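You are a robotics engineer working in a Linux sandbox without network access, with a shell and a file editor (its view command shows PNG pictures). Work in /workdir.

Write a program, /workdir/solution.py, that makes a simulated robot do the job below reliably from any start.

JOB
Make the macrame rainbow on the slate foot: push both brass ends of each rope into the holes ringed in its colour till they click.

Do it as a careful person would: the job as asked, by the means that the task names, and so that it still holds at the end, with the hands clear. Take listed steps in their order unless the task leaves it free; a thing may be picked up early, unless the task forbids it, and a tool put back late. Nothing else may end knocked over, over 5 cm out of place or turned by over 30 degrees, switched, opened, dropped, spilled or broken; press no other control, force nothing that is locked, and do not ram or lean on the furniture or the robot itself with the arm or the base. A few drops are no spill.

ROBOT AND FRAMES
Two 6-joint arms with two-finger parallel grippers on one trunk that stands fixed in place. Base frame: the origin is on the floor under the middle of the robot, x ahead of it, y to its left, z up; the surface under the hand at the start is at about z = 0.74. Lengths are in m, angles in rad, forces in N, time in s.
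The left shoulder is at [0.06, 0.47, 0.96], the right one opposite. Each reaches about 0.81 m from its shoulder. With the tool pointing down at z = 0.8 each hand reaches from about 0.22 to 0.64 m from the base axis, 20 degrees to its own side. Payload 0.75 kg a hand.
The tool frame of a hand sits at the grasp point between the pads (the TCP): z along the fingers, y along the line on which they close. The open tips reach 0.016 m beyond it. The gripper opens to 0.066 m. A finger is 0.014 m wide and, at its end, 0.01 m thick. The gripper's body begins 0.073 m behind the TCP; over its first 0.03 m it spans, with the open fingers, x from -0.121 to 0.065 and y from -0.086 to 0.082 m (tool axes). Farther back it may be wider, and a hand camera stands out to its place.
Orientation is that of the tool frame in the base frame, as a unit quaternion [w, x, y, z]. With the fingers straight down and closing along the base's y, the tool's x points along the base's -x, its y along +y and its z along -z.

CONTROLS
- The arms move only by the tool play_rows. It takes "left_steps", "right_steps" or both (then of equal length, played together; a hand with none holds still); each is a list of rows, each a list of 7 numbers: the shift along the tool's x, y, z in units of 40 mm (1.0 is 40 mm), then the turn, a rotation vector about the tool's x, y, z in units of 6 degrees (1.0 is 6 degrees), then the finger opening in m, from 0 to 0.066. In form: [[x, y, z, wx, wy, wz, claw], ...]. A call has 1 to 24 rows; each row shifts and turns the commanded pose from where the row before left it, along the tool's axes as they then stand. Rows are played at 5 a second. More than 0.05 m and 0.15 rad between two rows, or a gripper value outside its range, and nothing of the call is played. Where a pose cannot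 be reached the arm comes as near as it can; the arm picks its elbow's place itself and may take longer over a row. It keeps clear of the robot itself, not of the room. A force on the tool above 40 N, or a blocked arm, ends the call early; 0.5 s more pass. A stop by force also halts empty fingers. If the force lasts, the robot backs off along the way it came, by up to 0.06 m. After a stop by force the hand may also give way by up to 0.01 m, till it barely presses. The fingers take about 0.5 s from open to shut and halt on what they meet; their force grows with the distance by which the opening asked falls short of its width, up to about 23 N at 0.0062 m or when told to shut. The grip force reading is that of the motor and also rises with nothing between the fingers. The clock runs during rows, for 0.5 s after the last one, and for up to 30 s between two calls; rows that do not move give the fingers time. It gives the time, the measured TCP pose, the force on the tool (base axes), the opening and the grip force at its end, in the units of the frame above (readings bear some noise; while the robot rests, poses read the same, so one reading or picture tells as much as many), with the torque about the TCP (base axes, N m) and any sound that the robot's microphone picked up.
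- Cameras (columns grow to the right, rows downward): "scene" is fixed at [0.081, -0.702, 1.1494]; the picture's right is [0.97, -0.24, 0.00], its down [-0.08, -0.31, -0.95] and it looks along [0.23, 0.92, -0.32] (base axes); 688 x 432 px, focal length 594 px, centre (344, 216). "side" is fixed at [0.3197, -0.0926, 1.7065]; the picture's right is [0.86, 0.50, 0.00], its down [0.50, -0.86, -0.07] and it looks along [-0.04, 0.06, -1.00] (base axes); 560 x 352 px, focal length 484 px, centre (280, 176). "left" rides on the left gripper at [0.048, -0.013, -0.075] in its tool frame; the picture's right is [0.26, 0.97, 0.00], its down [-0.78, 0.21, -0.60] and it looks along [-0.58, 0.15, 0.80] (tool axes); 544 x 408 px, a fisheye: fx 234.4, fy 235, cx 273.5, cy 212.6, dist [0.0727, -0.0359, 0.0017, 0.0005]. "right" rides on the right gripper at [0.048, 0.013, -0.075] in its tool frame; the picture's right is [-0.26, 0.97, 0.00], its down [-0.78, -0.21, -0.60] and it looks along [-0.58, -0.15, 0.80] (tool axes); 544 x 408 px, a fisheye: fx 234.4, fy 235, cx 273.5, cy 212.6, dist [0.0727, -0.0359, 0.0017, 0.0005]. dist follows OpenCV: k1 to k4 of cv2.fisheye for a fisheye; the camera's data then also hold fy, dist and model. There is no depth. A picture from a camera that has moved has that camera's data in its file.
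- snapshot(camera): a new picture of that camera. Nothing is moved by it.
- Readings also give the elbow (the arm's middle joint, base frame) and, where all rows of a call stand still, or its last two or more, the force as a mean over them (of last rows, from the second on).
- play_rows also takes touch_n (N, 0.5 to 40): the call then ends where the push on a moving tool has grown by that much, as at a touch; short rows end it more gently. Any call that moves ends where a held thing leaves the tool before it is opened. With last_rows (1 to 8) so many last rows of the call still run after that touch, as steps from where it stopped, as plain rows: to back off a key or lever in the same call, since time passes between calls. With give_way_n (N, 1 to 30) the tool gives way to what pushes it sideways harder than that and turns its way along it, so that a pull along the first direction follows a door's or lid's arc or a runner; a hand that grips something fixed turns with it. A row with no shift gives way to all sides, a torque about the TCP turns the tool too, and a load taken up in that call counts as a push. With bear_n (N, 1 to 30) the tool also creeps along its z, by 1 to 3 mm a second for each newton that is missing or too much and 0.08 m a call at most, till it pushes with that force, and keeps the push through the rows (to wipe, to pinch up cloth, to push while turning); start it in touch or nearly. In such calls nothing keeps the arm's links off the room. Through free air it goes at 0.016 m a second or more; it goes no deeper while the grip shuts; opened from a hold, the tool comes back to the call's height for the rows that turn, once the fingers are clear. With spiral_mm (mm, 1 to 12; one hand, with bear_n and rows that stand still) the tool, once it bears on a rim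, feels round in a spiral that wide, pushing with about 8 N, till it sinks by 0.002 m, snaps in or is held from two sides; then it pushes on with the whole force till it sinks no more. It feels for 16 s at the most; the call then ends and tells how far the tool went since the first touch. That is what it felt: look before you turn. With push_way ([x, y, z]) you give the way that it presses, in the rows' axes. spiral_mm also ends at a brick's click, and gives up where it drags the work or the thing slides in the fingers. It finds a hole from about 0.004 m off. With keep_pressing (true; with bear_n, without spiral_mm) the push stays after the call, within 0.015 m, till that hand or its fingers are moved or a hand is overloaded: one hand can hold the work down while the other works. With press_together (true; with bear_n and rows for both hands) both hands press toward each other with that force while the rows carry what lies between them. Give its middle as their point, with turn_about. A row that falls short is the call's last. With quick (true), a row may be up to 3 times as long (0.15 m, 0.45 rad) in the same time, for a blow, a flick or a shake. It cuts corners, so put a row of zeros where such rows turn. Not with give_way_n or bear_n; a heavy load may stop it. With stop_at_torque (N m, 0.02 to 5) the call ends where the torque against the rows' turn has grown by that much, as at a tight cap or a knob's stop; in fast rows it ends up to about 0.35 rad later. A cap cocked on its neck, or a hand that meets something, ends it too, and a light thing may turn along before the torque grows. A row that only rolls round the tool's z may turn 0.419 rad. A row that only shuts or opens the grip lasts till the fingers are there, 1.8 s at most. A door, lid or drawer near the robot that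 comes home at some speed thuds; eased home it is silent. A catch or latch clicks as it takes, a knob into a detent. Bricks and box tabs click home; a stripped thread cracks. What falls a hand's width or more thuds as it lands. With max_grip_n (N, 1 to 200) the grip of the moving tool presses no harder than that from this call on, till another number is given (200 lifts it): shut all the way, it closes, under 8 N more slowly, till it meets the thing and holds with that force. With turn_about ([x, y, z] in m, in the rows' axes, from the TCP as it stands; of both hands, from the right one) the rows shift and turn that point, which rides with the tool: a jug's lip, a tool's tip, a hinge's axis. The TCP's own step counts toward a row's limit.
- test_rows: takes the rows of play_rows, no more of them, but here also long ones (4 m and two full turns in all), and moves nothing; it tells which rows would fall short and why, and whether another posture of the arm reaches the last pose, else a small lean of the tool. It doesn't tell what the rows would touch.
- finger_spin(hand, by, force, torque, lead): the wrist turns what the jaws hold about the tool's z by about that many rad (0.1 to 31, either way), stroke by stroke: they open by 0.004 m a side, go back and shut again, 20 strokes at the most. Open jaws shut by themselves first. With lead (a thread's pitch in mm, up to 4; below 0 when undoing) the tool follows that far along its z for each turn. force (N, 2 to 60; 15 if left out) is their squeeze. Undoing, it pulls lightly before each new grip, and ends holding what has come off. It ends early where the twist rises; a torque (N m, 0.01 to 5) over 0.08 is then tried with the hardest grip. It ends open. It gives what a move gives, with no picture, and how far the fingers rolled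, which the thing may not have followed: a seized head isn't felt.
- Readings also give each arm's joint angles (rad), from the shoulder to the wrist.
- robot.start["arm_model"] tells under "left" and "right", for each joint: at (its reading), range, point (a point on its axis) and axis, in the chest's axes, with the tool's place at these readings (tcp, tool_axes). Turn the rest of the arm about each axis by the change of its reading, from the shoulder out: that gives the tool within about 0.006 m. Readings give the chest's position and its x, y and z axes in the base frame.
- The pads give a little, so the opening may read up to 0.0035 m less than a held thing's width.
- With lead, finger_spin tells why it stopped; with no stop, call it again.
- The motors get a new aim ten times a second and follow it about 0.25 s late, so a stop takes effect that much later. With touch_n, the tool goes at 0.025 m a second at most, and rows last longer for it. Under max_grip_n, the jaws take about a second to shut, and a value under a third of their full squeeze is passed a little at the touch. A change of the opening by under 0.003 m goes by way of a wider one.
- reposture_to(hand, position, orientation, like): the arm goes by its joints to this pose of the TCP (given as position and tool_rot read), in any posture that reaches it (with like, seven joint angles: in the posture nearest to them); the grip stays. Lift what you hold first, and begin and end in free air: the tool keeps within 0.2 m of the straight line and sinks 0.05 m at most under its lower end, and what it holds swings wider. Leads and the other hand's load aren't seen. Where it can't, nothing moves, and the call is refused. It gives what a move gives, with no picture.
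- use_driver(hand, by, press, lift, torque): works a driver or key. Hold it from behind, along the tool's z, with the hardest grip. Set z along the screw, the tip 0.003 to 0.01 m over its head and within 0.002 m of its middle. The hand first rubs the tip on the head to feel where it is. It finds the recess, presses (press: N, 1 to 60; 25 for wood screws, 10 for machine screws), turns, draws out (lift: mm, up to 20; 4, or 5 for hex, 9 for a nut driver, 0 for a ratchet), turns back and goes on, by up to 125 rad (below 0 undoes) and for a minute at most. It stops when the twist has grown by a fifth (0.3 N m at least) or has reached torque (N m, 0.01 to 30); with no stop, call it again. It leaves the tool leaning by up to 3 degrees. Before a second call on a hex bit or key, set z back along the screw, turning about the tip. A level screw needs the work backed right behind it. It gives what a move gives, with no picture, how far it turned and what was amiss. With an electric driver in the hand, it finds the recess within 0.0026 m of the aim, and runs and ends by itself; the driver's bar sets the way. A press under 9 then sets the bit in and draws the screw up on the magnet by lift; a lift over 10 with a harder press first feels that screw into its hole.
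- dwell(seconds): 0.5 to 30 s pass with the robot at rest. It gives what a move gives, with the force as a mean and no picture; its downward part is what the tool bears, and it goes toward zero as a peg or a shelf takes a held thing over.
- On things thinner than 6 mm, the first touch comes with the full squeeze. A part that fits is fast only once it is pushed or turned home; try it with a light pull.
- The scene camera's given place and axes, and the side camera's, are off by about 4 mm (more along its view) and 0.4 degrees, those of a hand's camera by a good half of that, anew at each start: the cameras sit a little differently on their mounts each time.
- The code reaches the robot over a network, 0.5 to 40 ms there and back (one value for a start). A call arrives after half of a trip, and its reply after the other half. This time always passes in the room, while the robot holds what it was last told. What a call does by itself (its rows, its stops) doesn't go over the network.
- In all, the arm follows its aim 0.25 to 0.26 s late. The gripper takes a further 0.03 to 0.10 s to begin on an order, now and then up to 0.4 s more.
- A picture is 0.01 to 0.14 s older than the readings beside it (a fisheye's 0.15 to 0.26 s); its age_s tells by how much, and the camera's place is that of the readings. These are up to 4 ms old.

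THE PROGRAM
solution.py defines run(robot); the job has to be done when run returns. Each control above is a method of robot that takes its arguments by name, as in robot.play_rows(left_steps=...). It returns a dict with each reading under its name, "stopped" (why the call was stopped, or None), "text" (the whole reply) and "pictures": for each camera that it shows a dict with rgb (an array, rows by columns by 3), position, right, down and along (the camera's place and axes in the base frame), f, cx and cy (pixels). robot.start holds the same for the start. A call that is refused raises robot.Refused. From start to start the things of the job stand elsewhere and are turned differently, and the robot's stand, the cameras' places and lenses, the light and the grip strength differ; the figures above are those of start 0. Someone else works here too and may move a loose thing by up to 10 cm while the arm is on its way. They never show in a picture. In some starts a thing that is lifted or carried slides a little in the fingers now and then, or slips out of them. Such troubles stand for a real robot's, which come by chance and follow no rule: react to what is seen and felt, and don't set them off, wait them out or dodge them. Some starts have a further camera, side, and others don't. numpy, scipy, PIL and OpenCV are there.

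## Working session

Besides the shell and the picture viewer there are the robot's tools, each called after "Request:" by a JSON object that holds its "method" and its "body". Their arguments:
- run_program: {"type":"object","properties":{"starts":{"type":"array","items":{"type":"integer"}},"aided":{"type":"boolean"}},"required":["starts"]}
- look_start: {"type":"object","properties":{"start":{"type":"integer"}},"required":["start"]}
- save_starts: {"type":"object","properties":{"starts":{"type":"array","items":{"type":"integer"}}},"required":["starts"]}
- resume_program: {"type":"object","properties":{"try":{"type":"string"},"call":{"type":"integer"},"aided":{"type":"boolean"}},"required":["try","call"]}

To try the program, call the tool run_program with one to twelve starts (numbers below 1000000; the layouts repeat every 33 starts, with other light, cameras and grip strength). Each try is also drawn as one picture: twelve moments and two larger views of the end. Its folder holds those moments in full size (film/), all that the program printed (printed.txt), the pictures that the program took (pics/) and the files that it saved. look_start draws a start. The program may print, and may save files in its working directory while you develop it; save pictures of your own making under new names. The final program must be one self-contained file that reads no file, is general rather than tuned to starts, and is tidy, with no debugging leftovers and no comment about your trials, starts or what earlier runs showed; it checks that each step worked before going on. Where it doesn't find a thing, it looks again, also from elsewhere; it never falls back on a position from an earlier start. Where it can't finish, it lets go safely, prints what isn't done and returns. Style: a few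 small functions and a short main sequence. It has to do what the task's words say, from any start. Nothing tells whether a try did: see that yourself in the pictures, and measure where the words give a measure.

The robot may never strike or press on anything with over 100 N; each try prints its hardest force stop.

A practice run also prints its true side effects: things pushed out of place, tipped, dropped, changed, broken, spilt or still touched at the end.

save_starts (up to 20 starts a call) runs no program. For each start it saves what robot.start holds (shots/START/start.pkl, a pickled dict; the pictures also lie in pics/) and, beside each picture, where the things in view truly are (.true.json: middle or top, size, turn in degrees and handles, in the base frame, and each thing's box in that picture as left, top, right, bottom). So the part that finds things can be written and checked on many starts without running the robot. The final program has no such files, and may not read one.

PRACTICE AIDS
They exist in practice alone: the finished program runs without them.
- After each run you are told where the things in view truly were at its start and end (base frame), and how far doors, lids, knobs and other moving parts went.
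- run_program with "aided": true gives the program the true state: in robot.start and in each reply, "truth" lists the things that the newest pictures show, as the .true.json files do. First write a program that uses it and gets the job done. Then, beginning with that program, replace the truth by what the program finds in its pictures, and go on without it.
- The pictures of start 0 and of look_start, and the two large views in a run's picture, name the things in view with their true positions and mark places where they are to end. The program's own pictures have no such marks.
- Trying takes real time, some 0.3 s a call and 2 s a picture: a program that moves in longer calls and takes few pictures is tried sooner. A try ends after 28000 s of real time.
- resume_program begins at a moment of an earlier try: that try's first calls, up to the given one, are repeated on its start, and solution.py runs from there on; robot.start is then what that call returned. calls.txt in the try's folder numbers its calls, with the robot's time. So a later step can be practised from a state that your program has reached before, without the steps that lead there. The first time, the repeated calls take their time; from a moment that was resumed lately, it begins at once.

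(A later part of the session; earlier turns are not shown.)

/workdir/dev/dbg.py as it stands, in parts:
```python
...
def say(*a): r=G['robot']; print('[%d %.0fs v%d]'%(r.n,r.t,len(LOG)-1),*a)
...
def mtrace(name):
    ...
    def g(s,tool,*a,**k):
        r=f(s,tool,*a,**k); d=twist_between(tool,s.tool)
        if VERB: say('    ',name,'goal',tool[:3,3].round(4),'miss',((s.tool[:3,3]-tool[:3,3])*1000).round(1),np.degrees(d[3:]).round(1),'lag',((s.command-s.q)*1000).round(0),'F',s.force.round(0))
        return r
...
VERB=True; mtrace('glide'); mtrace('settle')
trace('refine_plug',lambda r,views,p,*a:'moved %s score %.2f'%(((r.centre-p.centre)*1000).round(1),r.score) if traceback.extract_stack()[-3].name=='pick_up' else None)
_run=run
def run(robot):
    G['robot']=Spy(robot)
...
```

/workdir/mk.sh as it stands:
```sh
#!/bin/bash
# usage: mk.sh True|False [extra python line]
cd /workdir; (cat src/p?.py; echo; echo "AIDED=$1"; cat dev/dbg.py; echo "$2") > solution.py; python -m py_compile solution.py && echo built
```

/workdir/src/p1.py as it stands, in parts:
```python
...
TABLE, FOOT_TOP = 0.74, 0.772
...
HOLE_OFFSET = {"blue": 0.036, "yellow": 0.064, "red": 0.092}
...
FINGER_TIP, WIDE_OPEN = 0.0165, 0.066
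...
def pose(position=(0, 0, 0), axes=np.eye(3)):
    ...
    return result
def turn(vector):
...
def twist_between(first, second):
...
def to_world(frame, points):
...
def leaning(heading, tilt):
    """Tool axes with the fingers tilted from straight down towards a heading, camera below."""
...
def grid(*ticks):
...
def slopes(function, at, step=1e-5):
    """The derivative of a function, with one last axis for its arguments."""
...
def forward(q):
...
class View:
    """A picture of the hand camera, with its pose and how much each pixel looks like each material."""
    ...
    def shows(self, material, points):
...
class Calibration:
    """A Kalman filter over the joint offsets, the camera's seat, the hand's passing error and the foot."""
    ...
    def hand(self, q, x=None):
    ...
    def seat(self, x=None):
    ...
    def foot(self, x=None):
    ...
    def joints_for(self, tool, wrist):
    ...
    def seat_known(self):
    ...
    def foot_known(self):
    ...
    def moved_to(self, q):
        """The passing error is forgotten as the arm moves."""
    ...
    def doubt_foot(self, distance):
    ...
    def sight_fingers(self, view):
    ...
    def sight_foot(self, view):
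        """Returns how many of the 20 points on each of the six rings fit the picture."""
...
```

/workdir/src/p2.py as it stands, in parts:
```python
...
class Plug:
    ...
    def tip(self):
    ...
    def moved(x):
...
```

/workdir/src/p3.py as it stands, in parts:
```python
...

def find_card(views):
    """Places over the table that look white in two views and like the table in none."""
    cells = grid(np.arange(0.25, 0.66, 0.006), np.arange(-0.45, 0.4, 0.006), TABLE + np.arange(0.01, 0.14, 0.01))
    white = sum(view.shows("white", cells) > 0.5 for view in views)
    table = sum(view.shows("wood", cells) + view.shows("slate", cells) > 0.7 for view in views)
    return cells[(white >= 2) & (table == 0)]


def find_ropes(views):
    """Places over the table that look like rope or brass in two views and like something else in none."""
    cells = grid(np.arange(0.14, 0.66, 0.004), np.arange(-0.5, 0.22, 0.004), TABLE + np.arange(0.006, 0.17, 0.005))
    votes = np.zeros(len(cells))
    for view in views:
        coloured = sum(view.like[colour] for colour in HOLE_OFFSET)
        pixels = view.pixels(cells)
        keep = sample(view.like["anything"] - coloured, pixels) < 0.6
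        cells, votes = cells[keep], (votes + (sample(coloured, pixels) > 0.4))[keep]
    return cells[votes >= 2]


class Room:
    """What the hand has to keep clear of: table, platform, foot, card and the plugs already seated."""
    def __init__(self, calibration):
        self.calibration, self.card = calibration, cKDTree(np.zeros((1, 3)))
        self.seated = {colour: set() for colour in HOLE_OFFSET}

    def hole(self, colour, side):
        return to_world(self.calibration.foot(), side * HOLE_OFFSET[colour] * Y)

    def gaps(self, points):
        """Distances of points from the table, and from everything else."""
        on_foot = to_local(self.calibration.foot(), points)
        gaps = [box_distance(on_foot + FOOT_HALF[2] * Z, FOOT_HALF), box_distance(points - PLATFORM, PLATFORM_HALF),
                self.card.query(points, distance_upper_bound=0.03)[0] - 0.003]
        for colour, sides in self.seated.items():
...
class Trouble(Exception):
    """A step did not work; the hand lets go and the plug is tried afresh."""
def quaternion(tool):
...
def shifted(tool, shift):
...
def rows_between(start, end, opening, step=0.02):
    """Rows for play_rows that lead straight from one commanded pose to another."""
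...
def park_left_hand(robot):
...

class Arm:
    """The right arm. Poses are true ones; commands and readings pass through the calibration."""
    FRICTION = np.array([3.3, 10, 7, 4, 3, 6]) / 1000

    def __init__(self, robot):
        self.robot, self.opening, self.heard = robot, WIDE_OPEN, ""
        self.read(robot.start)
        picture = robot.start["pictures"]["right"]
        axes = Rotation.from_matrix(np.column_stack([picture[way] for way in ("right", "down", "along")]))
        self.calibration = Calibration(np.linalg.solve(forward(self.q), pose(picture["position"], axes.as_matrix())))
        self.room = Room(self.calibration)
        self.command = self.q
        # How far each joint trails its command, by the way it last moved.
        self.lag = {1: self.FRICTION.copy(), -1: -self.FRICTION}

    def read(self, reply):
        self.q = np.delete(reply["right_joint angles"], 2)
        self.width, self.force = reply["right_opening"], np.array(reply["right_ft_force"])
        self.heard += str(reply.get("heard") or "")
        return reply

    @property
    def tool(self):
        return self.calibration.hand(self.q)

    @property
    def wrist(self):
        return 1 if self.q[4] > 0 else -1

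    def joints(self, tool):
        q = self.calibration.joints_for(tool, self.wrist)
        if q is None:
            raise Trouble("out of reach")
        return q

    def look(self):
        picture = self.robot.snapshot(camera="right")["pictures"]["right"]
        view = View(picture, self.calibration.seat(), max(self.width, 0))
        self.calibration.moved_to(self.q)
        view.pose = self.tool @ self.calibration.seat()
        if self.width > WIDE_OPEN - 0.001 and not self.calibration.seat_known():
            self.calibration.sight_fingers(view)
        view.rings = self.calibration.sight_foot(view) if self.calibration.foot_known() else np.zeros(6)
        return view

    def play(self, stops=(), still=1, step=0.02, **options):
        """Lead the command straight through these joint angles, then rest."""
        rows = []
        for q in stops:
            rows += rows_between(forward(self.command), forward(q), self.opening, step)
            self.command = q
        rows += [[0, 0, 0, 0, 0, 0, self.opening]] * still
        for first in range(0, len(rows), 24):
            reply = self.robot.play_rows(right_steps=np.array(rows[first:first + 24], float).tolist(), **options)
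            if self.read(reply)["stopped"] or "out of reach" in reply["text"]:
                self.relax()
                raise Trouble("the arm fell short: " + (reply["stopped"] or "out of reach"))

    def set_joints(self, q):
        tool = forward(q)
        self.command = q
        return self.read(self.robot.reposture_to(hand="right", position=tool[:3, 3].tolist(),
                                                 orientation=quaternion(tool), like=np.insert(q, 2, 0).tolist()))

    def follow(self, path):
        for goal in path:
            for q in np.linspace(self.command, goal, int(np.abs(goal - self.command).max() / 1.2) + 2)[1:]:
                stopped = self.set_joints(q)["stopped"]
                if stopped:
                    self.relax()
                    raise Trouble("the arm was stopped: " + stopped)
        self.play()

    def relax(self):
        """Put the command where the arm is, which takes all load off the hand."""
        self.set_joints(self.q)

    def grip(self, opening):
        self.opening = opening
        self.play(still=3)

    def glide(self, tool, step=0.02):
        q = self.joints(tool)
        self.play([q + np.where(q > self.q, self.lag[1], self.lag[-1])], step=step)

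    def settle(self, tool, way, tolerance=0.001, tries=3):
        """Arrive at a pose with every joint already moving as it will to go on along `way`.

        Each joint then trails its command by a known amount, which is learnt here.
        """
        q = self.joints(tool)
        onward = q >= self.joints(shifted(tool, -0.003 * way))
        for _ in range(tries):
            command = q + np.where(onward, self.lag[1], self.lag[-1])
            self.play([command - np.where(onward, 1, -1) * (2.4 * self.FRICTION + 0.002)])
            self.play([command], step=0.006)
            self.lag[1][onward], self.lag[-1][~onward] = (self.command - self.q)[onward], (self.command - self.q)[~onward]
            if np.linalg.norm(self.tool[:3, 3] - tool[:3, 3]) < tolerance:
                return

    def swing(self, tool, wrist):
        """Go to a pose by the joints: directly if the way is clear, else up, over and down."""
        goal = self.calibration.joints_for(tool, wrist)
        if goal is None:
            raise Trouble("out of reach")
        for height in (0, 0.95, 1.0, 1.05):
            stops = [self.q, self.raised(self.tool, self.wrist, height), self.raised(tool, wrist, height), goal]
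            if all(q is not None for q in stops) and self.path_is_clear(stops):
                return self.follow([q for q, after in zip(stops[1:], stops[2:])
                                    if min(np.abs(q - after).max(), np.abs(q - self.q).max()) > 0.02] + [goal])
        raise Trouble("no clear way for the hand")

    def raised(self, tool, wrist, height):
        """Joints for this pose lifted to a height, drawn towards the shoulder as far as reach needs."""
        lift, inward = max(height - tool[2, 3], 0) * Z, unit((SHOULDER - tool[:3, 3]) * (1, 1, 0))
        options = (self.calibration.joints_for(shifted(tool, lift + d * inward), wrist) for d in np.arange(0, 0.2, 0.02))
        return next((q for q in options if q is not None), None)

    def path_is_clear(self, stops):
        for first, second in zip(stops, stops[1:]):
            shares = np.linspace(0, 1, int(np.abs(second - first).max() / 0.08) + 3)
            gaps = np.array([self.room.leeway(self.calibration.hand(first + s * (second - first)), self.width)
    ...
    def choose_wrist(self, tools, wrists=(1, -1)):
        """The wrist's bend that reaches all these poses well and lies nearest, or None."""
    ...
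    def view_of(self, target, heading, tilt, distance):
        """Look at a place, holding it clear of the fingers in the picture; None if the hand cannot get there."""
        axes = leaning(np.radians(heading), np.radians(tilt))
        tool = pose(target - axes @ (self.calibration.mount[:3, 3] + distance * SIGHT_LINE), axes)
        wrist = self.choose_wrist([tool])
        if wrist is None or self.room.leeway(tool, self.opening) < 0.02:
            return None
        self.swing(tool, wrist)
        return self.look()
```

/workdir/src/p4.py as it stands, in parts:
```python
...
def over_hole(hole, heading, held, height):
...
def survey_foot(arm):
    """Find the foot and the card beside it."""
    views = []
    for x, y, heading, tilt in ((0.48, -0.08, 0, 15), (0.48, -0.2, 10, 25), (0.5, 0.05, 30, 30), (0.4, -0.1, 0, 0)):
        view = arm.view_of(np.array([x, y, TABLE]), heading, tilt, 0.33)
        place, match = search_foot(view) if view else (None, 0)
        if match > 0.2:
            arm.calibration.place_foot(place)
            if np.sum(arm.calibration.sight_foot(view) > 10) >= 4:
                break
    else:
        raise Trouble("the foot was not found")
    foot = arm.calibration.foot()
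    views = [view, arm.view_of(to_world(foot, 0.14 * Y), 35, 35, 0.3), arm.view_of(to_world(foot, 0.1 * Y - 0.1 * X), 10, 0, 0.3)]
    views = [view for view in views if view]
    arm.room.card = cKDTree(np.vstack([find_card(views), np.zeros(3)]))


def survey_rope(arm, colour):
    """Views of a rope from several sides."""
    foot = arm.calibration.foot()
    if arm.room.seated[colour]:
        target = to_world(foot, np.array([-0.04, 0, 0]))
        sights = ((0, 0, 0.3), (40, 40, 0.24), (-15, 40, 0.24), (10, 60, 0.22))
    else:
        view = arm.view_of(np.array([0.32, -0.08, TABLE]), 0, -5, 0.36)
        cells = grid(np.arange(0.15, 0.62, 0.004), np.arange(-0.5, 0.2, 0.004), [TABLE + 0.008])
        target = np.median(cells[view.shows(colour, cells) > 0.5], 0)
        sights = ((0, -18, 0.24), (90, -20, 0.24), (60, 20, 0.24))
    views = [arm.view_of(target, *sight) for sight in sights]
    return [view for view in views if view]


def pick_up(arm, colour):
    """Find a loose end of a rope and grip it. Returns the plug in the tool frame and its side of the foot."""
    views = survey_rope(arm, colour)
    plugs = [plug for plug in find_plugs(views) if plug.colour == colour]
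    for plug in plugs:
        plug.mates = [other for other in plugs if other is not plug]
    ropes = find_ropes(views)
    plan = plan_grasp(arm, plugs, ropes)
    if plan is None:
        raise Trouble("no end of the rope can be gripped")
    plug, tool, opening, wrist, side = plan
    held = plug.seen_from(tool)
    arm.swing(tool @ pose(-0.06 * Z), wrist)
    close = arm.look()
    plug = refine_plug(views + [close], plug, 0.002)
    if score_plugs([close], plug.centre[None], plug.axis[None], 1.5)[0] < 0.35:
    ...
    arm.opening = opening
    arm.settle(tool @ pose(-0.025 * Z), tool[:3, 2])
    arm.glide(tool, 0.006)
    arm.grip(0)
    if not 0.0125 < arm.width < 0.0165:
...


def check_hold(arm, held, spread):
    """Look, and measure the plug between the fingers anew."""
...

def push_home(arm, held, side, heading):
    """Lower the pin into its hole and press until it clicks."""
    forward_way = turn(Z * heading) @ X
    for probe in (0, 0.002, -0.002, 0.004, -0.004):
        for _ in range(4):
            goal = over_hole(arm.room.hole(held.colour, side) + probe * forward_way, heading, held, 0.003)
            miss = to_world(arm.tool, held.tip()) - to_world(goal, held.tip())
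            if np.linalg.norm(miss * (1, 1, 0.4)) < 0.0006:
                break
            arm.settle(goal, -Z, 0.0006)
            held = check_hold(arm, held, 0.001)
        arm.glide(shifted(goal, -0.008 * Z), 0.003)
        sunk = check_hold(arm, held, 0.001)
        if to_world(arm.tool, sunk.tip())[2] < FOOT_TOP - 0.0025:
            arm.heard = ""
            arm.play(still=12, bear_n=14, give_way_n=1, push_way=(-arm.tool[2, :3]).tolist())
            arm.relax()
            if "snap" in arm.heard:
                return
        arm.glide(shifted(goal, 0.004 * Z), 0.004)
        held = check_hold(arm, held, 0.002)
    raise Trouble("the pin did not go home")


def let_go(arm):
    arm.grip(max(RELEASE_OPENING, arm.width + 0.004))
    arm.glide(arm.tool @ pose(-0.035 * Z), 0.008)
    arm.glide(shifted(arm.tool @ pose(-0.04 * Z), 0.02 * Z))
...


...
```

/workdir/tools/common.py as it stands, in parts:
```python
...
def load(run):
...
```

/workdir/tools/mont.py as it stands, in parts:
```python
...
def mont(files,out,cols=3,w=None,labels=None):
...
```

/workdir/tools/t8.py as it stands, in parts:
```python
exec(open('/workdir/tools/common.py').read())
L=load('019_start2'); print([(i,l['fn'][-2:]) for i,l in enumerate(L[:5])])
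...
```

View /workdir/view/a.png

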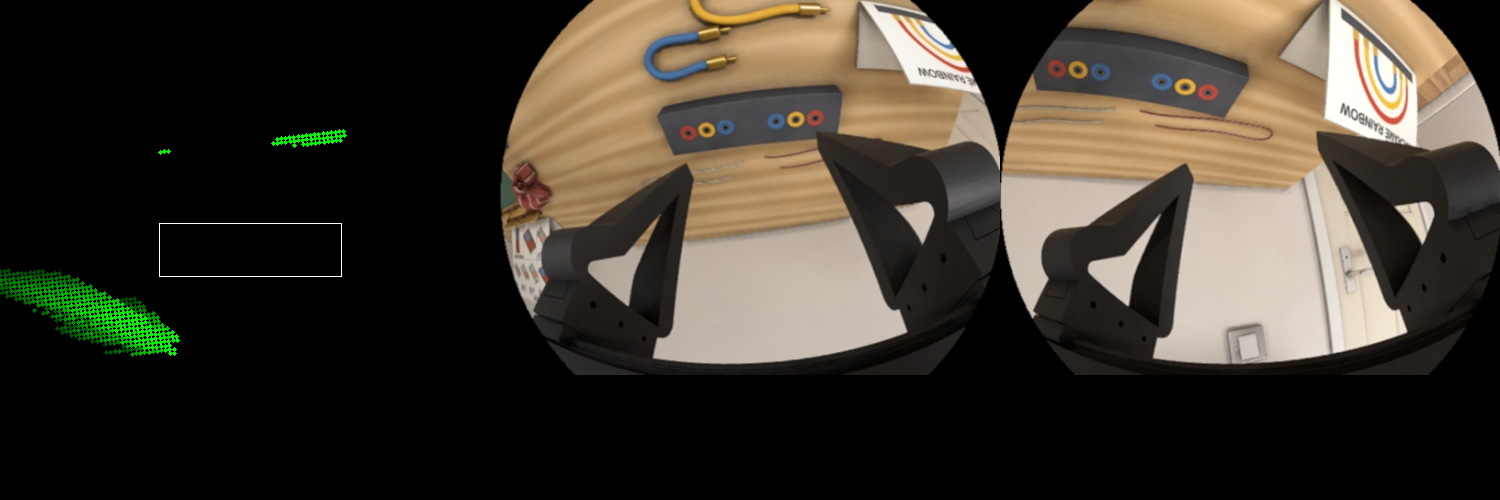

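```bash
cd /workdir; python tools/fric.py 2>&1 | head -30; sed -n '/def grav/,/^def \|^for/p' tools/cal2.py | head -12
```

```text
start 2
0 mrad: fric,grav,const [ 3.36  0.   -1.38] rms 3.1 kp [-54.28  -0.1 ] G 0.0
1 mrad: fric,grav,const [11.17 -1.06  1.4 ] rms 5.7 kp [-15.55   0.39] G 7.93
2 mrad: fric,grav,const [ 7.21 -5.   19.97] rms 7.4 kp [-161.91    0.73] G 3.55
3 mrad: fric,grav,const [ -0.25 -26.5   -4.69] rms 8.4 kp [1.06 0.05] G 0.09
4 mrad: fric,grav,const [-0.06 -8.91 -3.33] rms 5.5 kp [46.12  0.34] G 0.07
5 mrad: fric,grav,const [   4.59 -168.47    4.57] rms 8.8 kp [-1.57  0.01] G -0.0
start 5
0 mrad: fric,grav,const [ 3.11  0.   -1.92] rms 4.8 kp [-42.92  -0.05] G 0.0
1 mrad: fric,grav,const [ 8.15 -0.44 -0.08] rms 6.2 kp [-28.38   0.28] G 6.91
2 mrad: fric,grav,const [ 5.16 -3.56 12.4 ] rms 7.6 kp [-156.3     0.58] G 3.31
3 mrad: fric,grav,const [  4.26 -22.26   1.87] rms 10.4 kp [4.31 0.06] G 0.09
4 mrad: fric,grav,const [ 0.48 -8.8  -2.76] rms 4.6 kp [-11.55   0.31] G 0.01
5 mrad: fric,grav,const [    7.78 -5458.84    -1.17] rms 9.5 kp [-2.36 -0.01] G -0.0
start 7
0 mrad: fric,grav,const [ 2.74  0.   -7.92] rms 22.9 kp [-4.79 -0.07] G 0.0
1 mrad: fric,grav,const [ 10.15 -14.33  90.63] rms 38.7 kp [-4.21  0.32] G 7.3
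2 mrad: fric,grav,const [ -6.54 -64.93 235.35] rms 59.9 kp [-0.13  0.07] G 3.31
3 mrad: fric,grav,const [ 134.26 -573.2   122.79] rms 479.5 kp [0.02 0.01] G 0.08
4 mrad: fric,grav,const [-20.77  23.01 -36.54] rms 121.4 kp [-1.78 -0.01] G 0.02
5 mrad: fric,grav,const [    28.33 -59183.97   -133.51] rms 371.2 kp [0.   0.01] G -0.0
start 13
0 mrad: fric,grav,const [ 4.    0.   -1.09] rms 2.2 kp [-42.89  -0.02] G 0.0
1 mrad: fric,grav,const [13.42 -3.18 18.48] rms 3.4 kp [-12.53   0.55] G 7.52
2 mrad: fric,grav,const [ 8.17  1.93 -4.85] rms 6.2 kp [-161.92    0.58] G 3.43
3 mrad: fric,grav,const [  2.3  -19.11  -3.85] rms 6.8 kp [1.15 0.01] G 0.09
4 mrad: fric,grav,const [  3.7  -11.36  -1.72] rms 4.9 kp [-15.04   0.13] G 0.0
5 mrad: fric,grav,const [  6.97 877.93   1.93] rms 6.7 kp [-2.48  0.01] G -0.0
def grav(q):
    P,A,T,R,E,W=chain(q); ms=[(0.8,(P[0]+E)/2,2),(0.75,(E+W)/2,3),(0.9,W+R[:,2]*0.08-R[:,0]*0.012,6)]
    t=np.zeros(6)
    for m,c,n in ms: t[:n]+=(np.cross(c-P,[0,0,-9.81*m])*A).sum(1)[:n]
    return t
for name in('none','off','off+flex','off+flex+lash','off+flex+lash+fric'):
```

```bash
cd /workdir; python - <<'E'
s=open('/workdir/src/p3.py').read()
s=s.replace('''        self.q = np.delete(reply["right_joint angles"], 2)
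''','''        """Take in a reply. The position is read more finely than the joints, so it refines them."""
        q = np.delete(reply["right_joint angles"], 2)
        jacobian = slopes(lambda at: forward(at)[:3, 3], q)
        self.q = q + np.linalg.pinv(jacobian) @ (reply["right_position"] - forward(q)[:3, 3])
''')
open('/workdir/src/p3.py','w').write(s)
E
cat > dev/e7.py <<'E'
def _run(robot):
    park_left_hand(robot); arm=Arm(robot); G['arm']=arm
    T=pose((0.5,-0.05,0.86),leaning(0,np.radians(62))); arm.swing(T,arm.choose_wrist([T])); D=[]
    seq=[-Z]*6+[Z]*8+[-Z]*8+[X]*5+[-X]*7+[Y]*5+[-Y]*7+[-Z]*5
    for mode in ('rep','rows'):
        C=T
        arm.set_joints(arm.joints(shifted(T,0.03*Z))); arm.set_joints(arm.joints(T))
        for d in seq:
            C=shifted(C,0.003*d); q=arm.joints(C)
            if mode=='rep': r=arm.set_joints(q); q1=arm.q
            else: arm.play([q],still=0); q1=arm.q
            r=arm.read(robot.dwell(seconds=0.5))
            D.append((mode,q,q1,arm.q,np.delete(r['right_joint angles'],2),r['right_ft_force'],r['right_ft_torque']))
    pickle.dump(D,open('d.pkl','wb'))
E
./mk.sh False "$(cat dev/e7.py)"
```

```text
built
```

Request:
{"method": "run_program", "body": {"starts": [2], "aided": true}}

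```text
start 2: the program ran to its end; ended at 189 s after 212 calls; force stops 0; side effects: none; picture: runs/020_start2/film.png
truly, at the start (base frame, m): blue rope middle [0.397, -0.155, 0.747]; blue rope brass end middle [0.382, -0.094, 0.748], turned -115.0 degrees; blue rope brass end middle [0.421, -0.096, 0.748], turned 177.0 degrees; yellow rope middle [0.346, -0.049, 0.747]; yellow rope brass end middle [0.338, 0.036, 0.748], turned -24.0 degrees; yellow rope brass end middle [0.377, 0.03, 0.748], turned 175.0 degrees; red rope middle [0.267, -0.077, 0.747]; red rope brass end middle [0.262, 0.028, 0.748], turned -3.0 degrees; red rope brass end middle [0.301, 0.025, 0.748], turned 174.0 degrees; rainbow picture card middle [0.425, 0.189, 0.803], turned -95.0 degrees; slate rainbow foot middle [0.512, -0.08, 0.756], turned -96.0 degrees; maroon cord middle [0.616, 0.048, 0.741]
truly, at the end (base frame, m): blue rope middle [0.397, -0.155, 0.747]; blue rope brass end middle [0.382, -0.094, 0.748], turned -115.0 degrees; blue rope brass end middle [0.421, -0.096, 0.748], turned 177.0 degrees; yellow rope middle [0.346, -0.049, 0.747]; yellow rope brass end middle [0.338, 0.036, 0.748], turned -24.0 degrees; yellow rope brass end middle [0.377, 0.03, 0.748], turned 175.0 degrees; red rope middle [0.267, -0.077, 0.747]; red rope brass end middle [0.262, 0.028, 0.748], turned -3.0 degrees; red rope brass end middle [0.301, 0.025, 0.748], turned 174.0 degrees; slate rainbow foot middle [0.512, -0.08, 0.756], turned -96.0 degrees; maroon cord middle [0.616, 0.048, 0.741]; white cord middle [0.616, -0.238, 0.741]; rainbow picture card middle [0.425, 0.189, 0.803], turned -95.0 degrees
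```

```bash
cd /workdir; python - <<'E'
exec(open('/workdir/tools/common.py').read())
D=pickle.load(open('runs/020_start2/d.pkl','rb'))
def plot(series,w=750,h=220):
    im=np.full((h,w,3),255,np.uint8); lo=min(s.min() for s in series); hi=max(s.max() for s in series)
    for k in np.arange(np.ceil(lo/10)*10,hi,10): y=int(h-10-(k-lo)/(hi-lo)*(h-20)); cv2.line(im,(0,y),(w,y),(220,220,220)); cv2.putText(im,'%d'%k,(0,y),0,0.35,(0,0,0))
    for s,c in zip(series,[(255,0,0),(0,0,255),(0,160,0)]):
        P=np.c_[np.arange(len(s))*(w-30)/len(s)+25,h-10-(s-lo)/(hi-lo)*(h-20)].astype(int); cv2.polylines(im,[P],False,c)
        for p in P: cv2.circle(im,tuple(p),2,c,-1)
    return im
C,Q1,Q,R=(np.array([d[i] for d in D]) for i in (1,2,3,4))
print(C[0],'fusion',abs(Q-R).max(0)*1000,'late',abs(Q-Q1).max(0)*1000)
mont([plot([(C[:,j]-C[0,j])*1000,(Q[:,j]-C[0,j])*1000]) for j in range(6)],'view/a.png',2,None,['    q%d'%(j+1) for j in range(6)])
Tq=np.array([np.vstack([slopes(lambda a:forward(a)[:3,3],d[3]),slopes(lambda a:forward(d[3])[:3,:3]@twist_between(forward(d[3]),forward(a))[3:],d[3])]).T@np.r_[d[5],d[6]] for d in D])
n=len(D)//2
for j in range(6):
    k=np.polyfit((C-Q)[:n,j],Tq[:n,j],1); print(j,k,(np.polyval(k,(C-Q)[:n,j])-Tq[:n,j]).std(),Tq[:,j].min(),Tq[:,j].max())
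E
```

```text
[ 1.01   0.787  1.421 -1.441  0.854  2.016] fusion [1.749 2.446 2.276 0.789 1.91  0.   ] late [1.252 2.974 5.137 4.033 2.197 4.   ]
0 [-49.712   0.179] 0.9247893745434952 -1.904580475490015 2.38391004434957
1 [-104.573   -1.932] 0.47923142979888295 -2.0476443375167723 2.5136952709073195
2 [-157.003   -1.209] 0.34109999952737086 -1.7375523963842336 2.075974757323873
3 [36.105  0.393] 0.2898450695002459 -0.47766912176551296 0.6878835335964164
4 [-48.895   0.143] 1.0223793419126033 -1.863585462289645 1.590654787345017
5 [-3.442  0.022] 0.025160109014778054 -0.06802755334889285 0.07865162109408204
```

View /workdir/view/a.png

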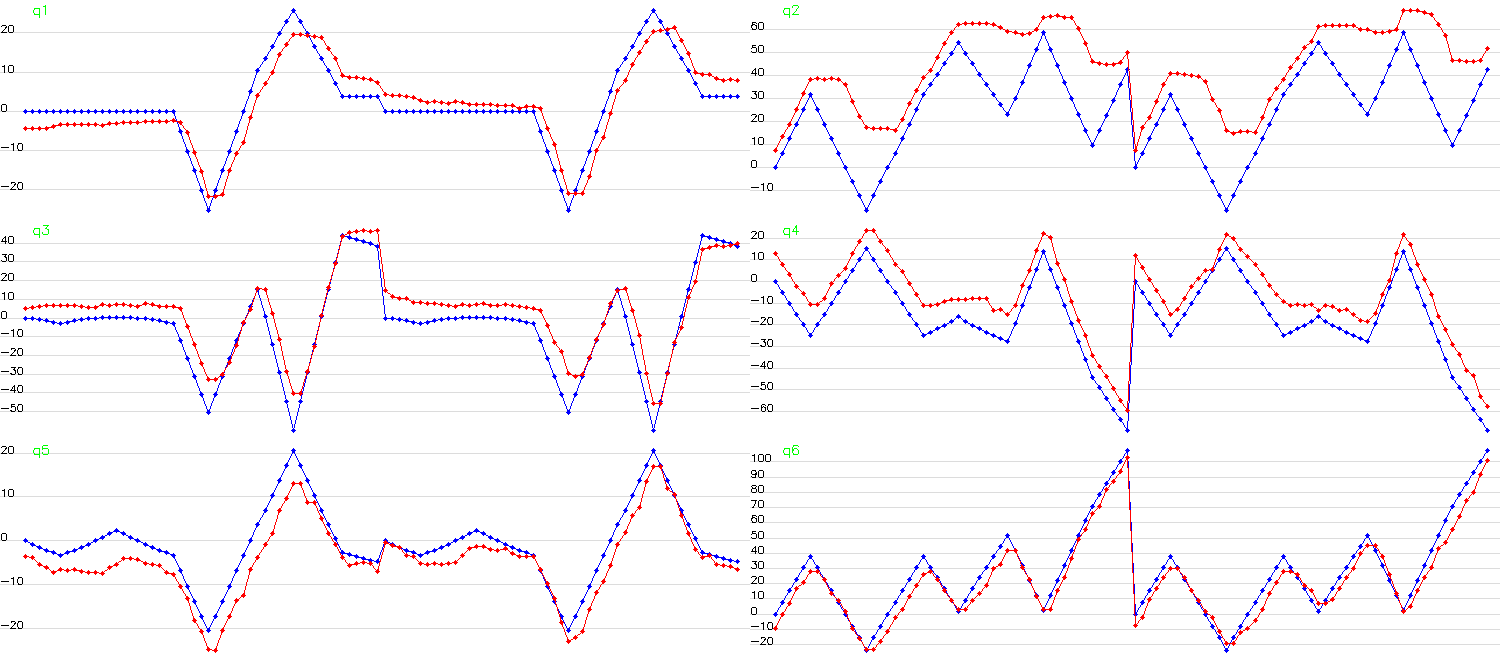

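```bash
cd /workdir; python - <<'E'
exec(open('/workdir/tools/common.py').read())
D=pickle.load(open('runs/020_start2/d.pkl','rb'))
C,Q1,Q,R=(np.array([d[i] for d in D]) for i in (1,2,3,4)); n=len(D)//2
print('late rms rep',((Q-Q1)[1:n]).std(0)*1000,'rows',((Q-Q1)[n+1:]).std(0)*1000,'fusion mean',(Q-R).mean(0)*1000,(Q-R).std(0)*1000)
s=open('/workdir/src/p3.py').read()
i=s.index('class Arm:'); j=s.index('    def swing(')
s=s[:i]+'''class Arm:
    """The right arm. Poses are true ones; commands and readings pass through the calibration.

    Each joint trails its command by its sag, and by its friction in the way it last moved.
    """
    FRICTION = np.array([4, 11, 7.5, 3, 3, 4.5]) / 1000
    NEAR_ENOUGH = np.array([0.7, 0.8, 1, 2, 2, 4]) / 1000

    def __init__(self, robot):
        self.robot, self.opening, self.heard = robot, WIDE_OPEN, ""
        self.read(robot.start)
        picture = robot.start["pictures"]["right"]
        axes = Rotation.from_matrix(np.column_stack([picture[way] for way in ("right", "down", "along")]))
        self.calibration = Calibration(np.linalg.solve(forward(self.q), pose(picture["position"], axes.as_matrix())))
        self.room = Room(self.calibration)
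        self.command, self.sag, self.strain, self.friction = self.q, np.zeros(6), np.zeros(6), self.FRICTION

    def read(self, reply):
        """Take in a reply. The position is read more finely than the joints, so it refines them."""
        q = np.delete(reply["right_joint angles"], 2)
        jacobian = slopes(lambda at: forward(at)[:3, 3], q)
        self.q = q + np.linalg.pinv(jacobian) @ (reply["right_position"] - forward(q)[:3, 3])
        self.width, self.force = reply["right_opening"], np.array(reply["right_ft_force"])
        self.heard += str(reply.get("heard") or "")
        return reply

    @property
    def tool(self):
        return self.calibration.hand(self.q)

    @property
    def wrist(self):
        return 1 if self.q[4] > 0 else -1

    def joints(self, tool):
        q = self.calibration.joints_for(tool, self.wrist)
        if q is None:
            raise Trouble("out of reach")
        return q

    def look(self):
        reply = self.read(self.robot.snapshot(camera="right"))
        view = View(reply["pictures"]["right"], self.calibration.seat(), max(self.width, 0))
        self.calibration.moved_to(self.q)
        view.pose = self.tool @ self.calibration.seat()
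        if self.width > WIDE_OPEN - 0.001 and not self.calibration.seat_known():
            self.calibration.sight_fingers(view)
        view.rings = self.calibration.sight_foot(view) if self.calibration.foot_known() else np.zeros(6)
        return view

    def aim(self, q):
        self.strain = np.clip(self.strain + (q - self.command) / self.friction, -1, 1)
        self.command = q

    def play(self, stops=(), still=2, step=0.02, **options):
        """Lead the command straight through these joint angles, then rest."""
        rows = []
        for q in stops:
            rows += rows_between(forward(self.command), forward(q), self.opening, step)
            self.aim(q)
        rows += [[0, 0, 0, 0, 0, 0, self.opening]] * still
        for first in range(0, len(rows), 24):
            reply = self.robot.play_rows(right_steps=np.array(rows[first:first + 24], float).tolist(), **options)
            if self.read(reply)["stopped"] or "out of reach" in reply["text"]:
                self.relax()
                raise Trouble("the arm fell short: " + (reply["stopped"] or "out of reach"))

    def set_joints(self, q):
        tool = forward(q)
        reply = self.robot.reposture_to(hand="right", position=tool[:3, 3].tolist(), orientation=quaternion(tool),
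                                        like=np.insert(q, 2, 0).tolist())
        self.aim(q)
        return self.read(reply)

    def relax(self):
        """Put the command where the arm is, which takes all load off the hand."""
        self.set_joints(self.q + self.sag)
        self.strain = np.zeros(6)

    def follow(self, path):
        """Pass through these joint angles in free air."""
        for goal in path:
            goal = goal + self.sag + np.sign(goal - self.q) * self.friction
            for q in np.linspace(self.command, goal, int(np.abs(goal - self.command).max() / 1.2) + 2)[1:]:
                stopped = self.set_joints(q)["stopped"]
                if stopped:
                    self.relax()
                    raise Trouble("the arm was stopped: " + stopped)
        self.play(still=1)
        self.sag = self.command - self.q - self.strain * self.friction

    def grip(self, opening):
        self.opening = opening
        self.play(still=3)

    def glide(self, tool, step=0.02):
        """Move straight to a pose. Joints that turn back are first led across their friction."""
        miss = self.joints(tool) - self.q
        moving = abs(miss) > self.NEAR_ENOUGH
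        taut = self.command + moving * (np.sign(miss) - self.strain) * self.friction
        self.play([taut, taut + moving * miss], step=step)

    def settle(self, tool, tolerance=0.0006):
        """Close in on a pose in free air, learning the friction from the joints that turn back."""
        for attempt in range(7):
            before = self.strain
            self.glide(tool, 0.008)
            if attempt:
                short = (self.joints(tool) - self.q) * (self.strain - before) / 2
                self.friction = np.clip(self.friction + 0.3 * short, 0.5 * self.FRICTION, 1.7 * self.FRICTION)
            if np.linalg.norm(self.tool[:3, 3] - tool[:3, 3]) < tolerance:
                return

'''+s[j:]
i=s.index('def find_card('); j=s.index('def find_ropes(')
s=s[:i]+s[j:]
s=s.replace('''        self.calibration, self.card = calibration, cKDTree(np.zeros((1, 3)))
        self.seated = {colour: set() for colour in HOLE_OFFSET}
''','''        self.calibration, self.card = calibration, cKDTree(np.zeros((1, 3)))
        self.seated = {colour: set() for colour in HOLE_OFFSET}
        self.cells = grid(np.arange(0.25, 0.62, 0.006), np.arange(-0.4, 0.4, 0.006), TABLE + np.arange(0.01, 0.135, 0.01))
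        self.whiteness = np.zeros(len(self.cells))

    def sight_card(self, view):
        """The card is wherever views keep showing white and hardly ever the table."""
        bare = view.shows("wood", self.cells) + view.shows("slate", self.cells) > 0.7
        self.whiteness = np.clip(self.whiteness + (view.shows("white", self.cells) > 0.5) - 4 * bare, -6, 4)
        self.card = cKDTree(np.vstack([self.cells[self.whiteness >= 2], np.zeros(3)]))
''')
s=s.replace('''        self.swing(tool, wrist)
        return self.look()
''','''        self.swing(tool, wrist)
        view = self.look()
        self.room.sight_card(view)
        return view
''')
open('/workdir/src/p3.py','w').write(s)
s=open('/workdir/src/p4.py').read()
i=s.index('    foot = arm.calibration.foot()\n    views = [view, arm'); j=s.index('def survey_rope')
s=s[:i]+'''    for sight in ((35, 35, 0.3), (10, 0, 0.3), (60, 10, 0.3)):
        arm.view_of(to_world(arm.calibration.foot(), 0.15 * Y - 0.08 * X), *sight)


'''+s[j:]
s=s.replace("    views = []\n    for x, y, heading","    for x, y, heading")
s=s.replace('''    arm.settle(tool @ pose(-0.025 * Z), tool[:3, 2])
    arm.glide(tool, 0.006)
''','''    arm.settle(tool @ pose(-0.022 * Z), 0.0015)
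    for _ in range(2):
        arm.glide(tool, 0.006)
''')
i=s.index('def push_home'); j=s.index('def let_go')
s=s[:i]+'''def push_home(arm, held, side, heading):
    """Lower the pin into its hole and press until it clicks."""
    for probe in (0, 0.002, -0.002, 0.004, -0.004):
        for _ in range(4):
            goal = over_hole(arm.room.hole(held.colour, side) + probe * turn(Z * heading) @ X, heading, held, 0.003)
            miss = to_world(arm.tool, held.tip()) - to_world(goal, held.tip())
            if np.linalg.norm(miss * (1, 1, 0.4)) < 0.0008:
                break
            arm.settle(goal)
            held = check_hold(arm, held, 0.001)
        for depth in (0.003, 0.006, 0.009, 0.009):
            arm.glide(shifted(goal, -depth * Z), 0.003)
        if to_world(arm.tool, held.tip())[2] < FOOT_TOP - 0.003:
            arm.heard = ""
            arm.play(still=24, bear_n=15, give_way_n=1, push_way=(-arm.tool[2, :3]).tolist())
            arm.relax()
            arm.calibration.doubt_foot(0.002)
            if "snap" in arm.heard:
                return
        arm.relax()
        for _ in range(2):
            arm.glide(shifted(arm.tool, (goal[2, 3] + 0.004 - arm.tool[2, 3]) * Z), 0.004)
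        held = check_hold(arm, held, 0.002)
    raise Trouble("the pin did not go home")


'''+s[j:]
open('/workdir/src/p4.py','w').write(s)
s=open('/workdir/dev/dbg.py').read()
s=s.replace("if VERB: say(","if VERB and traceback.extract_stack()[-2].name!='settle': say(").replace("'goal',tool[:3,3].round(4),","").replace("'lag',((s.command-s.q)*1000).round(0),","")
s=s.replace('''_run=run
''','''def checkpoint(name):
    f=globals()[name]
    def g(arm,*a):
        d={k:v for k,v in arm.__dict__.items() if k not in('robot','room','calibration')}
        st=dict(arm=d,cal=dict(arm.calibration.__dict__),seated=arm.room.seated,white=np.flatnonzero(arm.room.whiteness>=2).astype('int32'),args=[x.__dict__ if isinstance(x,Plug) else x for x in a],foot=G.get('foot'),name=name)
        for x in st['args']:
            if isinstance(x,dict): [x.pop(k,None) for k in ('fits','cov','mates')]
        pickle.dump(st,open('state_%d.pkl'%arm.robot.n,'wb')); say('== '+name,[x for x in a if isinstance(x,(str,int))])
        return f(arm,*a)
    globals()[name]=g
for n in ('pick_up','carry','push_home'): checkpoint(n)
def restore(robot,blob):
    import base64,zlib
    st=pickle.loads(zlib.decompress(base64.b64decode(blob))); arm=Arm.__new__(Arm); arm.__dict__.update(st['arm']); arm.robot=robot
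    arm.calibration=Calibration(None); arm.calibration.__dict__.update(st['cal']); arm.room=Room(arm.calibration); arm.room.seated=st['seated']
    arm.room.whiteness[:]=-3; arm.room.whiteness[st['white']]=4; arm.room.card=cKDTree(np.vstack([arm.room.cells[st['white']],np.zeros(3)])); G['arm']=arm; G['foot']=st['foot']
    return arm,[Plug(x['centre'],x['axis'],x['colour'],x['score']) if isinstance(x,dict) else x for x in st['args']]
_run=run
''')
open('/workdir/dev/dbg.py','w').write(s)
E
./mk.sh True
```

```text
late rms rep [0.282 0.526 0.96  0.767 0.545 0.986] rows [0.315 0.636 0.949 0.858 0.579 0.608] fusion mean [ 0.129 -1.     1.028  0.343  0.924  0.   ] [0.545 0.597 0.665 0.229 0.429 0.   ]
built
```

Request:
{"method": "run_program", "body": {"starts": [2], "aided": true}}

```text
start 2: the program ran to its end; ended at 3 s after 2 calls; force stops 0; side effects: none; picture: runs/021_start2/film.png
truly, at the start (base frame, m): blue rope middle [0.397, -0.155, 0.747]; blue rope brass end middle [0.382, -0.094, 0.748], turned -115.0 degrees; blue rope brass end middle [0.421, -0.096, 0.748], turned 177.0 degrees; yellow rope middle [0.346, -0.049, 0.747]; yellow rope brass end middle [0.338, 0.036, 0.748], turned -24.0 degrees; yellow rope brass end middle [0.377, 0.03, 0.748], turned 175.0 degrees; red rope middle [0.267, -0.077, 0.747]; red rope brass end middle [0.262, 0.028, 0.748], turned -3.0 degrees; red rope brass end middle [0.301, 0.025, 0.748], turned 174.0 degrees; rainbow picture card middle [0.425, 0.189, 0.803], turned -95.0 degrees; slate rainbow foot middle [0.512, -0.08, 0.756], turned -96.0 degrees; maroon cord middle [0.616, 0.048, 0.741]
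truly, at the end (base frame, m): blue rope middle [0.397, -0.155, 0.747]; blue rope brass end middle [0.382, -0.094, 0.748], turned -115.0 degrees; blue rope brass end middle [0.421, -0.096, 0.748], turned 177.0 degrees; yellow rope middle [0.346, -0.049, 0.747]; yellow rope brass end middle [0.338, 0.036, 0.748], turned -24.0 degrees; yellow rope brass end middle [0.377, 0.03, 0.748], turned 175.0 degrees; red rope middle [0.267, -0.077, 0.747]; red rope brass end middle [0.262, 0.028, 0.748], turned -3.0 degrees; red rope brass end middle [0.301, 0.025, 0.748], turned 174.0 degrees; slate rainbow foot middle [0.512, -0.08, 0.756], turned -96.0 degrees; rainbow picture card middle [0.425, 0.189, 0.803], turned -95.0 degrees
Traceback (most recent call last):
  File "solution.py", line 1094, in run
    try: _run(G['robot'])
         ~~~~^^^^^^^^^^^^
  File "solution.py", line 984, in run
    arm.look()
    ~~~~~~~~^^
  File "solution.py", line 1017, in look
    v=_look(s); c=s.calibration
  File "solution.py", line 626, in look
    reply = self.read(self.robot.snapshot(camera="right"))
  File "solution.py", line 604, in read
    q = np.delete(reply["right_joint angles"], 2)
                  ~~~~~^^^^^^^^^^^^^^^^^^^^^^
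KeyError: 'right_joint angles'
```

```bash
cd /workdir; python - <<'E'
s=open('/workdir/src/p3.py').read()
s=s.replace('reply = self.read(self.robot.snapshot(camera="right"))','reply = self.robot.snapshot(camera="right")')
open('/workdir/src/p3.py','w').write(s)
E
./mk.sh True
```

```text
built
```

Request:
{"method": "run_program", "body": {"starts": [2], "aided": true}}

```text
start 2: the program ran to its end; ended at 602 s after 434 calls; force stops 0; side effects: rb blue rope b is still touched; picture: runs/022_start2/film.png
truly, at the start (base frame, m): blue rope middle [0.397, -0.155, 0.747]; blue rope brass end middle [0.382, -0.094, 0.748], turned -115.0 degrees; blue rope brass end middle [0.421, -0.096, 0.748], turned 177.0 degrees; yellow rope middle [0.346, -0.049, 0.747]; yellow rope brass end middle [0.338, 0.036, 0.748], turned -24.0 degrees; yellow rope brass end middle [0.377, 0.03, 0.748], turned 175.0 degrees; red rope middle [0.267, -0.077, 0.747]; red rope brass end middle [0.262, 0.028, 0.748], turned -3.0 degrees; red rope brass end middle [0.301, 0.025, 0.748], turned 174.0 degrees; rainbow picture card middle [0.425, 0.189, 0.803], turned -95.0 degrees; slate rainbow foot middle [0.512, -0.08, 0.756], turned -96.0 degrees; maroon cord middle [0.616, 0.048, 0.741]
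truly, at the end (base frame, m): blue rope middle [0.513, -0.083, 0.847]; blue rope brass end middle [0.509, -0.115, 0.778], turned -14.0 degrees; blue rope brass end middle [0.513, -0.042, 0.799], turned 18.0 degrees; yellow rope middle [0.514, -0.079, 0.858]; yellow rope brass end middle [0.506, -0.142, 0.778], turned -7.0 degrees; yellow rope brass end middle [0.519, -0.016, 0.778], turned -5.0 degrees; red rope middle [0.52, -0.081, 0.876]; red rope brass end middle [0.503, -0.17, 0.778], turned 37.0 degrees; red rope brass end middle [0.522, 0.012, 0.778], turned 21.0 degrees; slate rainbow foot middle [0.512, -0.079, 0.756], turned -96.0 degrees; maroon cord middle [0.616, 0.048, 0.741]; white cord middle [0.616, -0.238, 0.741]; rainbow picture card middle [0.425, 0.189, 0.803], turned -95.0 degrees
409 570s v64]      settle miss [-1.   0.2 -0.9] [ 0.2  0.2 -0.2] F [-5. -8.  3.]
[410 570s v65] check_hold c [ 6.8  0.  11.9] ang 62.6 yaw 0.1 fit 0.49 tip [ 2.8 37.6  2.3] rings [ 4 11  5 13  0 15] F [-5. -8.  3.] w 0.0141 (1.7s)
[414 576s v65]      settle miss [-0.  -0.3 -0.1] [-0.1 -0.1  0.5] F [ 0. -1.  1.]
[415 576s v66] check_hold c [ 6.7 -0.  12. ] ang 62.6 yaw 0.0 fit 0.51 tip [ 3.5 37.6  2.8] rings [ 5 12  4 13  0 15] F [ 0. -1.  1.] w 0.0141 (1.7s)
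[416 578s v66]      glide miss [-0.9  1.   0.7] [-0.1  0.2 -0.1] F [-6. -9.  4.]
[417 580s v66]      glide miss [0.9 1.3 2.6] [-0.1 -0.4 -0.1] F [-6. -7.  5.]
[418 582s v66]      glide miss [1.4 1.3 5.4] [-0.2 -0.9 -0.2] F [-0.  0.  6.]
[419 583s v66]      glide miss [1.4 1.1 5.3] [ 0.1 -0.8  0.3] F [-0.  0. 10.]
[421 586s v66]      glide miss [-1.4 -1.1 -2.4] [-0.1  0.6 -0.1] F [ 5.  7. -8.]
[422 587s v66]      glide miss [ 0.5 -0.5 -0.4] [ 0.2 -0.2 -0.1] F [ 4.  5. -6.]
[423 587s v67] check_hold c [ 6.7  0.  12.1] ang 63.3 yaw 0.0 fit 0.57 tip [ 4.6 37.4  6.7] rings [ 5 16  4 13  0 15] F [ 4.  5. -6.] w 0.0141 (1.7s)
[425 590s v67]      settle miss [-0.3 -0.2  0.2] [ 0.4 -0.1  0.5] F [ 0. -1.  1.]
[426 590s v68] check_hold c [ 6.6  0.1 12. ] ang 63.6 yaw 0.1 fit 0.57 tip [-3.9 34.3  3.7] rings [ 4 10  9 13  1 14] F [ 0. -1.  1.] w 0.0141 (1.6s)
[427 592s v68]      glide miss [ 0.7 -0.3  0.1] [ 0.  -0.1 -0.2] F [-1. -2.  4.]
[428 594s v68]      glide miss [0.8 0.8 2.8] [-0.2 -0.3  0. ] F [-6. -6.  7.]
[429 596s v68]      glide miss [1.8 1.7 5.7] [-0.2 -0.9  0.2] F [-4. -6.  7.]
[430 598s v68]      glide miss [1.6 2.  5.5] [-0.1 -0.8 -0.1] F [3. 2. 8.]
[432 600s v68]      glide miss [-0.5  0.2 -0. ] [-0.1  0.2  0.1] F [ 5.  7. -7.]
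[433 602s v68]      glide miss [-0.1 -0.1  0.1] [ 0.   0.  -0.1] F [ 4.  4. -6.]
[434 602s v69] check_hold c [ 6.7  0.1 11.9] ang 65.1 yaw 0.1 fit 0.59 tip [-3.5 36.4  6.9] rings [ 4 13  6 14  0 14] F [ 4.  4. -6.] w 0.0141 (1.6s)
Traceback (most recent call last):
  File "solution.py", line 1094, in run
    try: _run(G['robot'])
         ~~~~^^^^^^^^^^^^
  File "solution.py", line 990, in run
    push_home(arm, held, side, heading)
    ~~~~~~~~~^^^^^^^^^^^^^^^^^^^^^^^^^^
  File "solution.py", line 1082, in g
    return f(arm,*a)
  File "solution.py", line 1050, in g
    t=time.time(); r=f(*a,**k); m=after(r,*a)
                     ~^^^^^^^^
  File "solution.py", line 971, in push_home
    raise Trouble("the pin did not go home")
<run_path>.Trouble: the pin did not go home
```

```bash
cd /workdir; cut -c1-170 runs/022_start2/printed.txt | grep -v "true " | head -42
```

```text
[8 8s v2] survey_foot foot [ 0.505  -0.0783 -0.1113] card 3222 (8.3s)
[8 8s v2] == pick_up ['red']
[22 20s v6] plan_grasp red at [0.293 0.02  0.749] (foot [-0.222  0.075 -0.023]) ax [ 0.13  0.99 -0.03] z [-0.    0.45 -0.89] op 0.030 wrist 1 side 1 held [ 4.2  0.  11.4]
[26 26s v7] refine_plug moved [ 0.1 -0.1 -0.4] score 0.90 (0.2s)
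[27 29s v7]      settle miss [ 1.3 -0.3 -0. ] [-0.1  0.3  0.1] F [-3. -5.  3.]
[28 31s v7]      glide miss [-0.1  0.6  2.7] [-0.2  0.1 -0.6] F [ -4. -10.   7.]
[29 32s v7]      glide miss [0.7 1.7 2.9] [0.1 0.3 0.6] F [-6. -9. 12.]
[30 33s v7] pick_up held [ 0.9 -3.  13.4] w 0.0144 (31.9s)
[30 33s v7] == carry [1]
[31 36s v7]      glide miss [-2.9 -4.8 -8.9] [ 0.5 -1.4 -0. ] F [ 3.  6. -5.]
[32 36s v8] check_hold c [ 1.1  0.2 13.9] ang 65.1 yaw 0.5 fit 0.55 tip [-220.    97.     7.5] rings [0 0 0 0 0 0] F [ 3.  6. -5.] w 0.0144 (1.6s)
[38 42s v9] check_hold c [ 0.8  0.2 15.4] ang 66.4 yaw 0.4 fit 0.55 tip [-95.   95.9 185. ] rings [0 6 0 8 0 5] F [2. 4. 2.] w 0.0144 (1.7s)
[39 45s v9]      glide miss [-0.6  2.8  6. ] [-0.7 -0.2  0.7] F [0. 2. 2.]
[41 48s v10]      glide miss [ 1.4 -1.7 -2.3] [ 0.2 -0.2  0.2] F [-5. -6.  4.]
[42 48s v11] check_hold c [ 0.4  0.1 16.3] ang 66.8 yaw 0.4 fit 0.57 tip [ 2.  90.3  7.9] rings [ 0  0  0  8  0 20] F [-5. -6.  4.] w 0.0144 (1.8s)
[42 48s v11] carry heading 28 (32.8s)
[42 48s v11] == push_home [1]
[49 58s v11]      settle miss [-0.3 -2.2 -1.8] [ 0.4  0.3 -0.4] F [-4. -5.  2.]
[50 58s v12] check_hold c [ 0.3  0.  16.3] ang 66.6 yaw 0.3 fit 0.55 tip [ 0.4 89.3  1.4] rings [ 0  0  0  0  0 15] F [-4. -5.  2.] w 0.0144 (1.9s)
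[51 59s v12]      settle miss [0.5 0.2 0.3] [-0.1 -0.1  0. ] F [-4. -5.  3.]
[52 59s v13] check_hold c [ 0.3  0.  16.3] ang 66.7 yaw 0.3 fit 0.55 tip [ 0.1 92.3  3. ] rings [ 0  0  0  0  0 16] F [-4. -5.  3.] w 0.0144 (1.7s)
[53 61s v13]      glide miss [0.6 0.8 3.9] [-0.2 -0.2  0.3] F [0. 0. 2.]
[54 63s v13]      glide miss [1.3 0.3 0.7] [ 0.2 -0.5 -0.2] F [-3. -7.  4.]
[55 65s v13]      glide miss [1.1 0.2 2.9] [ 0.1 -0.4 -0.1] F [4. 3. 2.]
[56 66s v13]      glide miss [1.  0.2 2.4] [-0.  -0.1  0.3] F [5. 3. 3.]
   [57 71.7 play_rows] {'heard': 'snap'}
[58 72s v13] push_home OK (54.5s)
[60 76s v13]      glide miss [0.3 0.6 3.2] [ 0.1 -0.5  0.3] F [ 6.  8. -6.]
[61 78s v13]      glide miss [ 2.1 -1.   1.2] [0.1 0.  0.7] F [ 5.  6. -5.]
[62 79s v13] == pick_up ['red']
[75 95s v16] plan_grasp red at [ 0.456 -0.042  0.762] (foot [-0.054  0.032 -0.01 ]) ax [-0.62  0.09 -0.78] z [ 0.38 -0.06 -0.92] op 0.030 wrist -1 side -1 held [ 4.2 -0. 
[80 103s v17] refine_plug moved [-0.  -0.   0.1] score 0.91 (0.2s)
[81 105s v17]      settle miss [-1.1  0.3  0.6] [-0.   0.3 -0.1] F [-6. -9.  1.]
[82 107s v17]      glide miss [ 0.5  0.1 -0.4] [-0.  -0.2 -0. ] F [-6. -8.  2.]
[83 109s v17]      glide miss [1.8 1.9 4. ] [-0.1 -0.1  0.5] F [ 2.  3. -3.]
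[84 110s v17] pick_up held [ 7.  -2.5 14.5] w 0.0142 (39.5s)
[84 110s v17] == carry [-1]
[91 117s v18] check_hold c [ 6.1  0.  14.5] ang 60.7 yaw 0.0 fit 0.61 tip [  0.8 -87.4  20.7] rings [20  9 20  0 20  0] F [1. 2. 2.] w 0.0142 (1.7s)
[91 117s v18] carry heading -0 (12.0s)
[91 117s v18] == push_home [-1]
[95 123s v18]      settle miss [0.2 0.1 0.2] [-0.  -0.1 -0. ] F [ 2.  4. -4.]
[96 123s v19] check_hold c [ 6.2  0.  14.5] ang 60.8 yaw -0.1 fit 0.61 tip [ -0.2 -91.5   2.9] rings [20  9 20  0 18  0] F [ 2.  4. -4.] w 0.0142 (1.6s)
```

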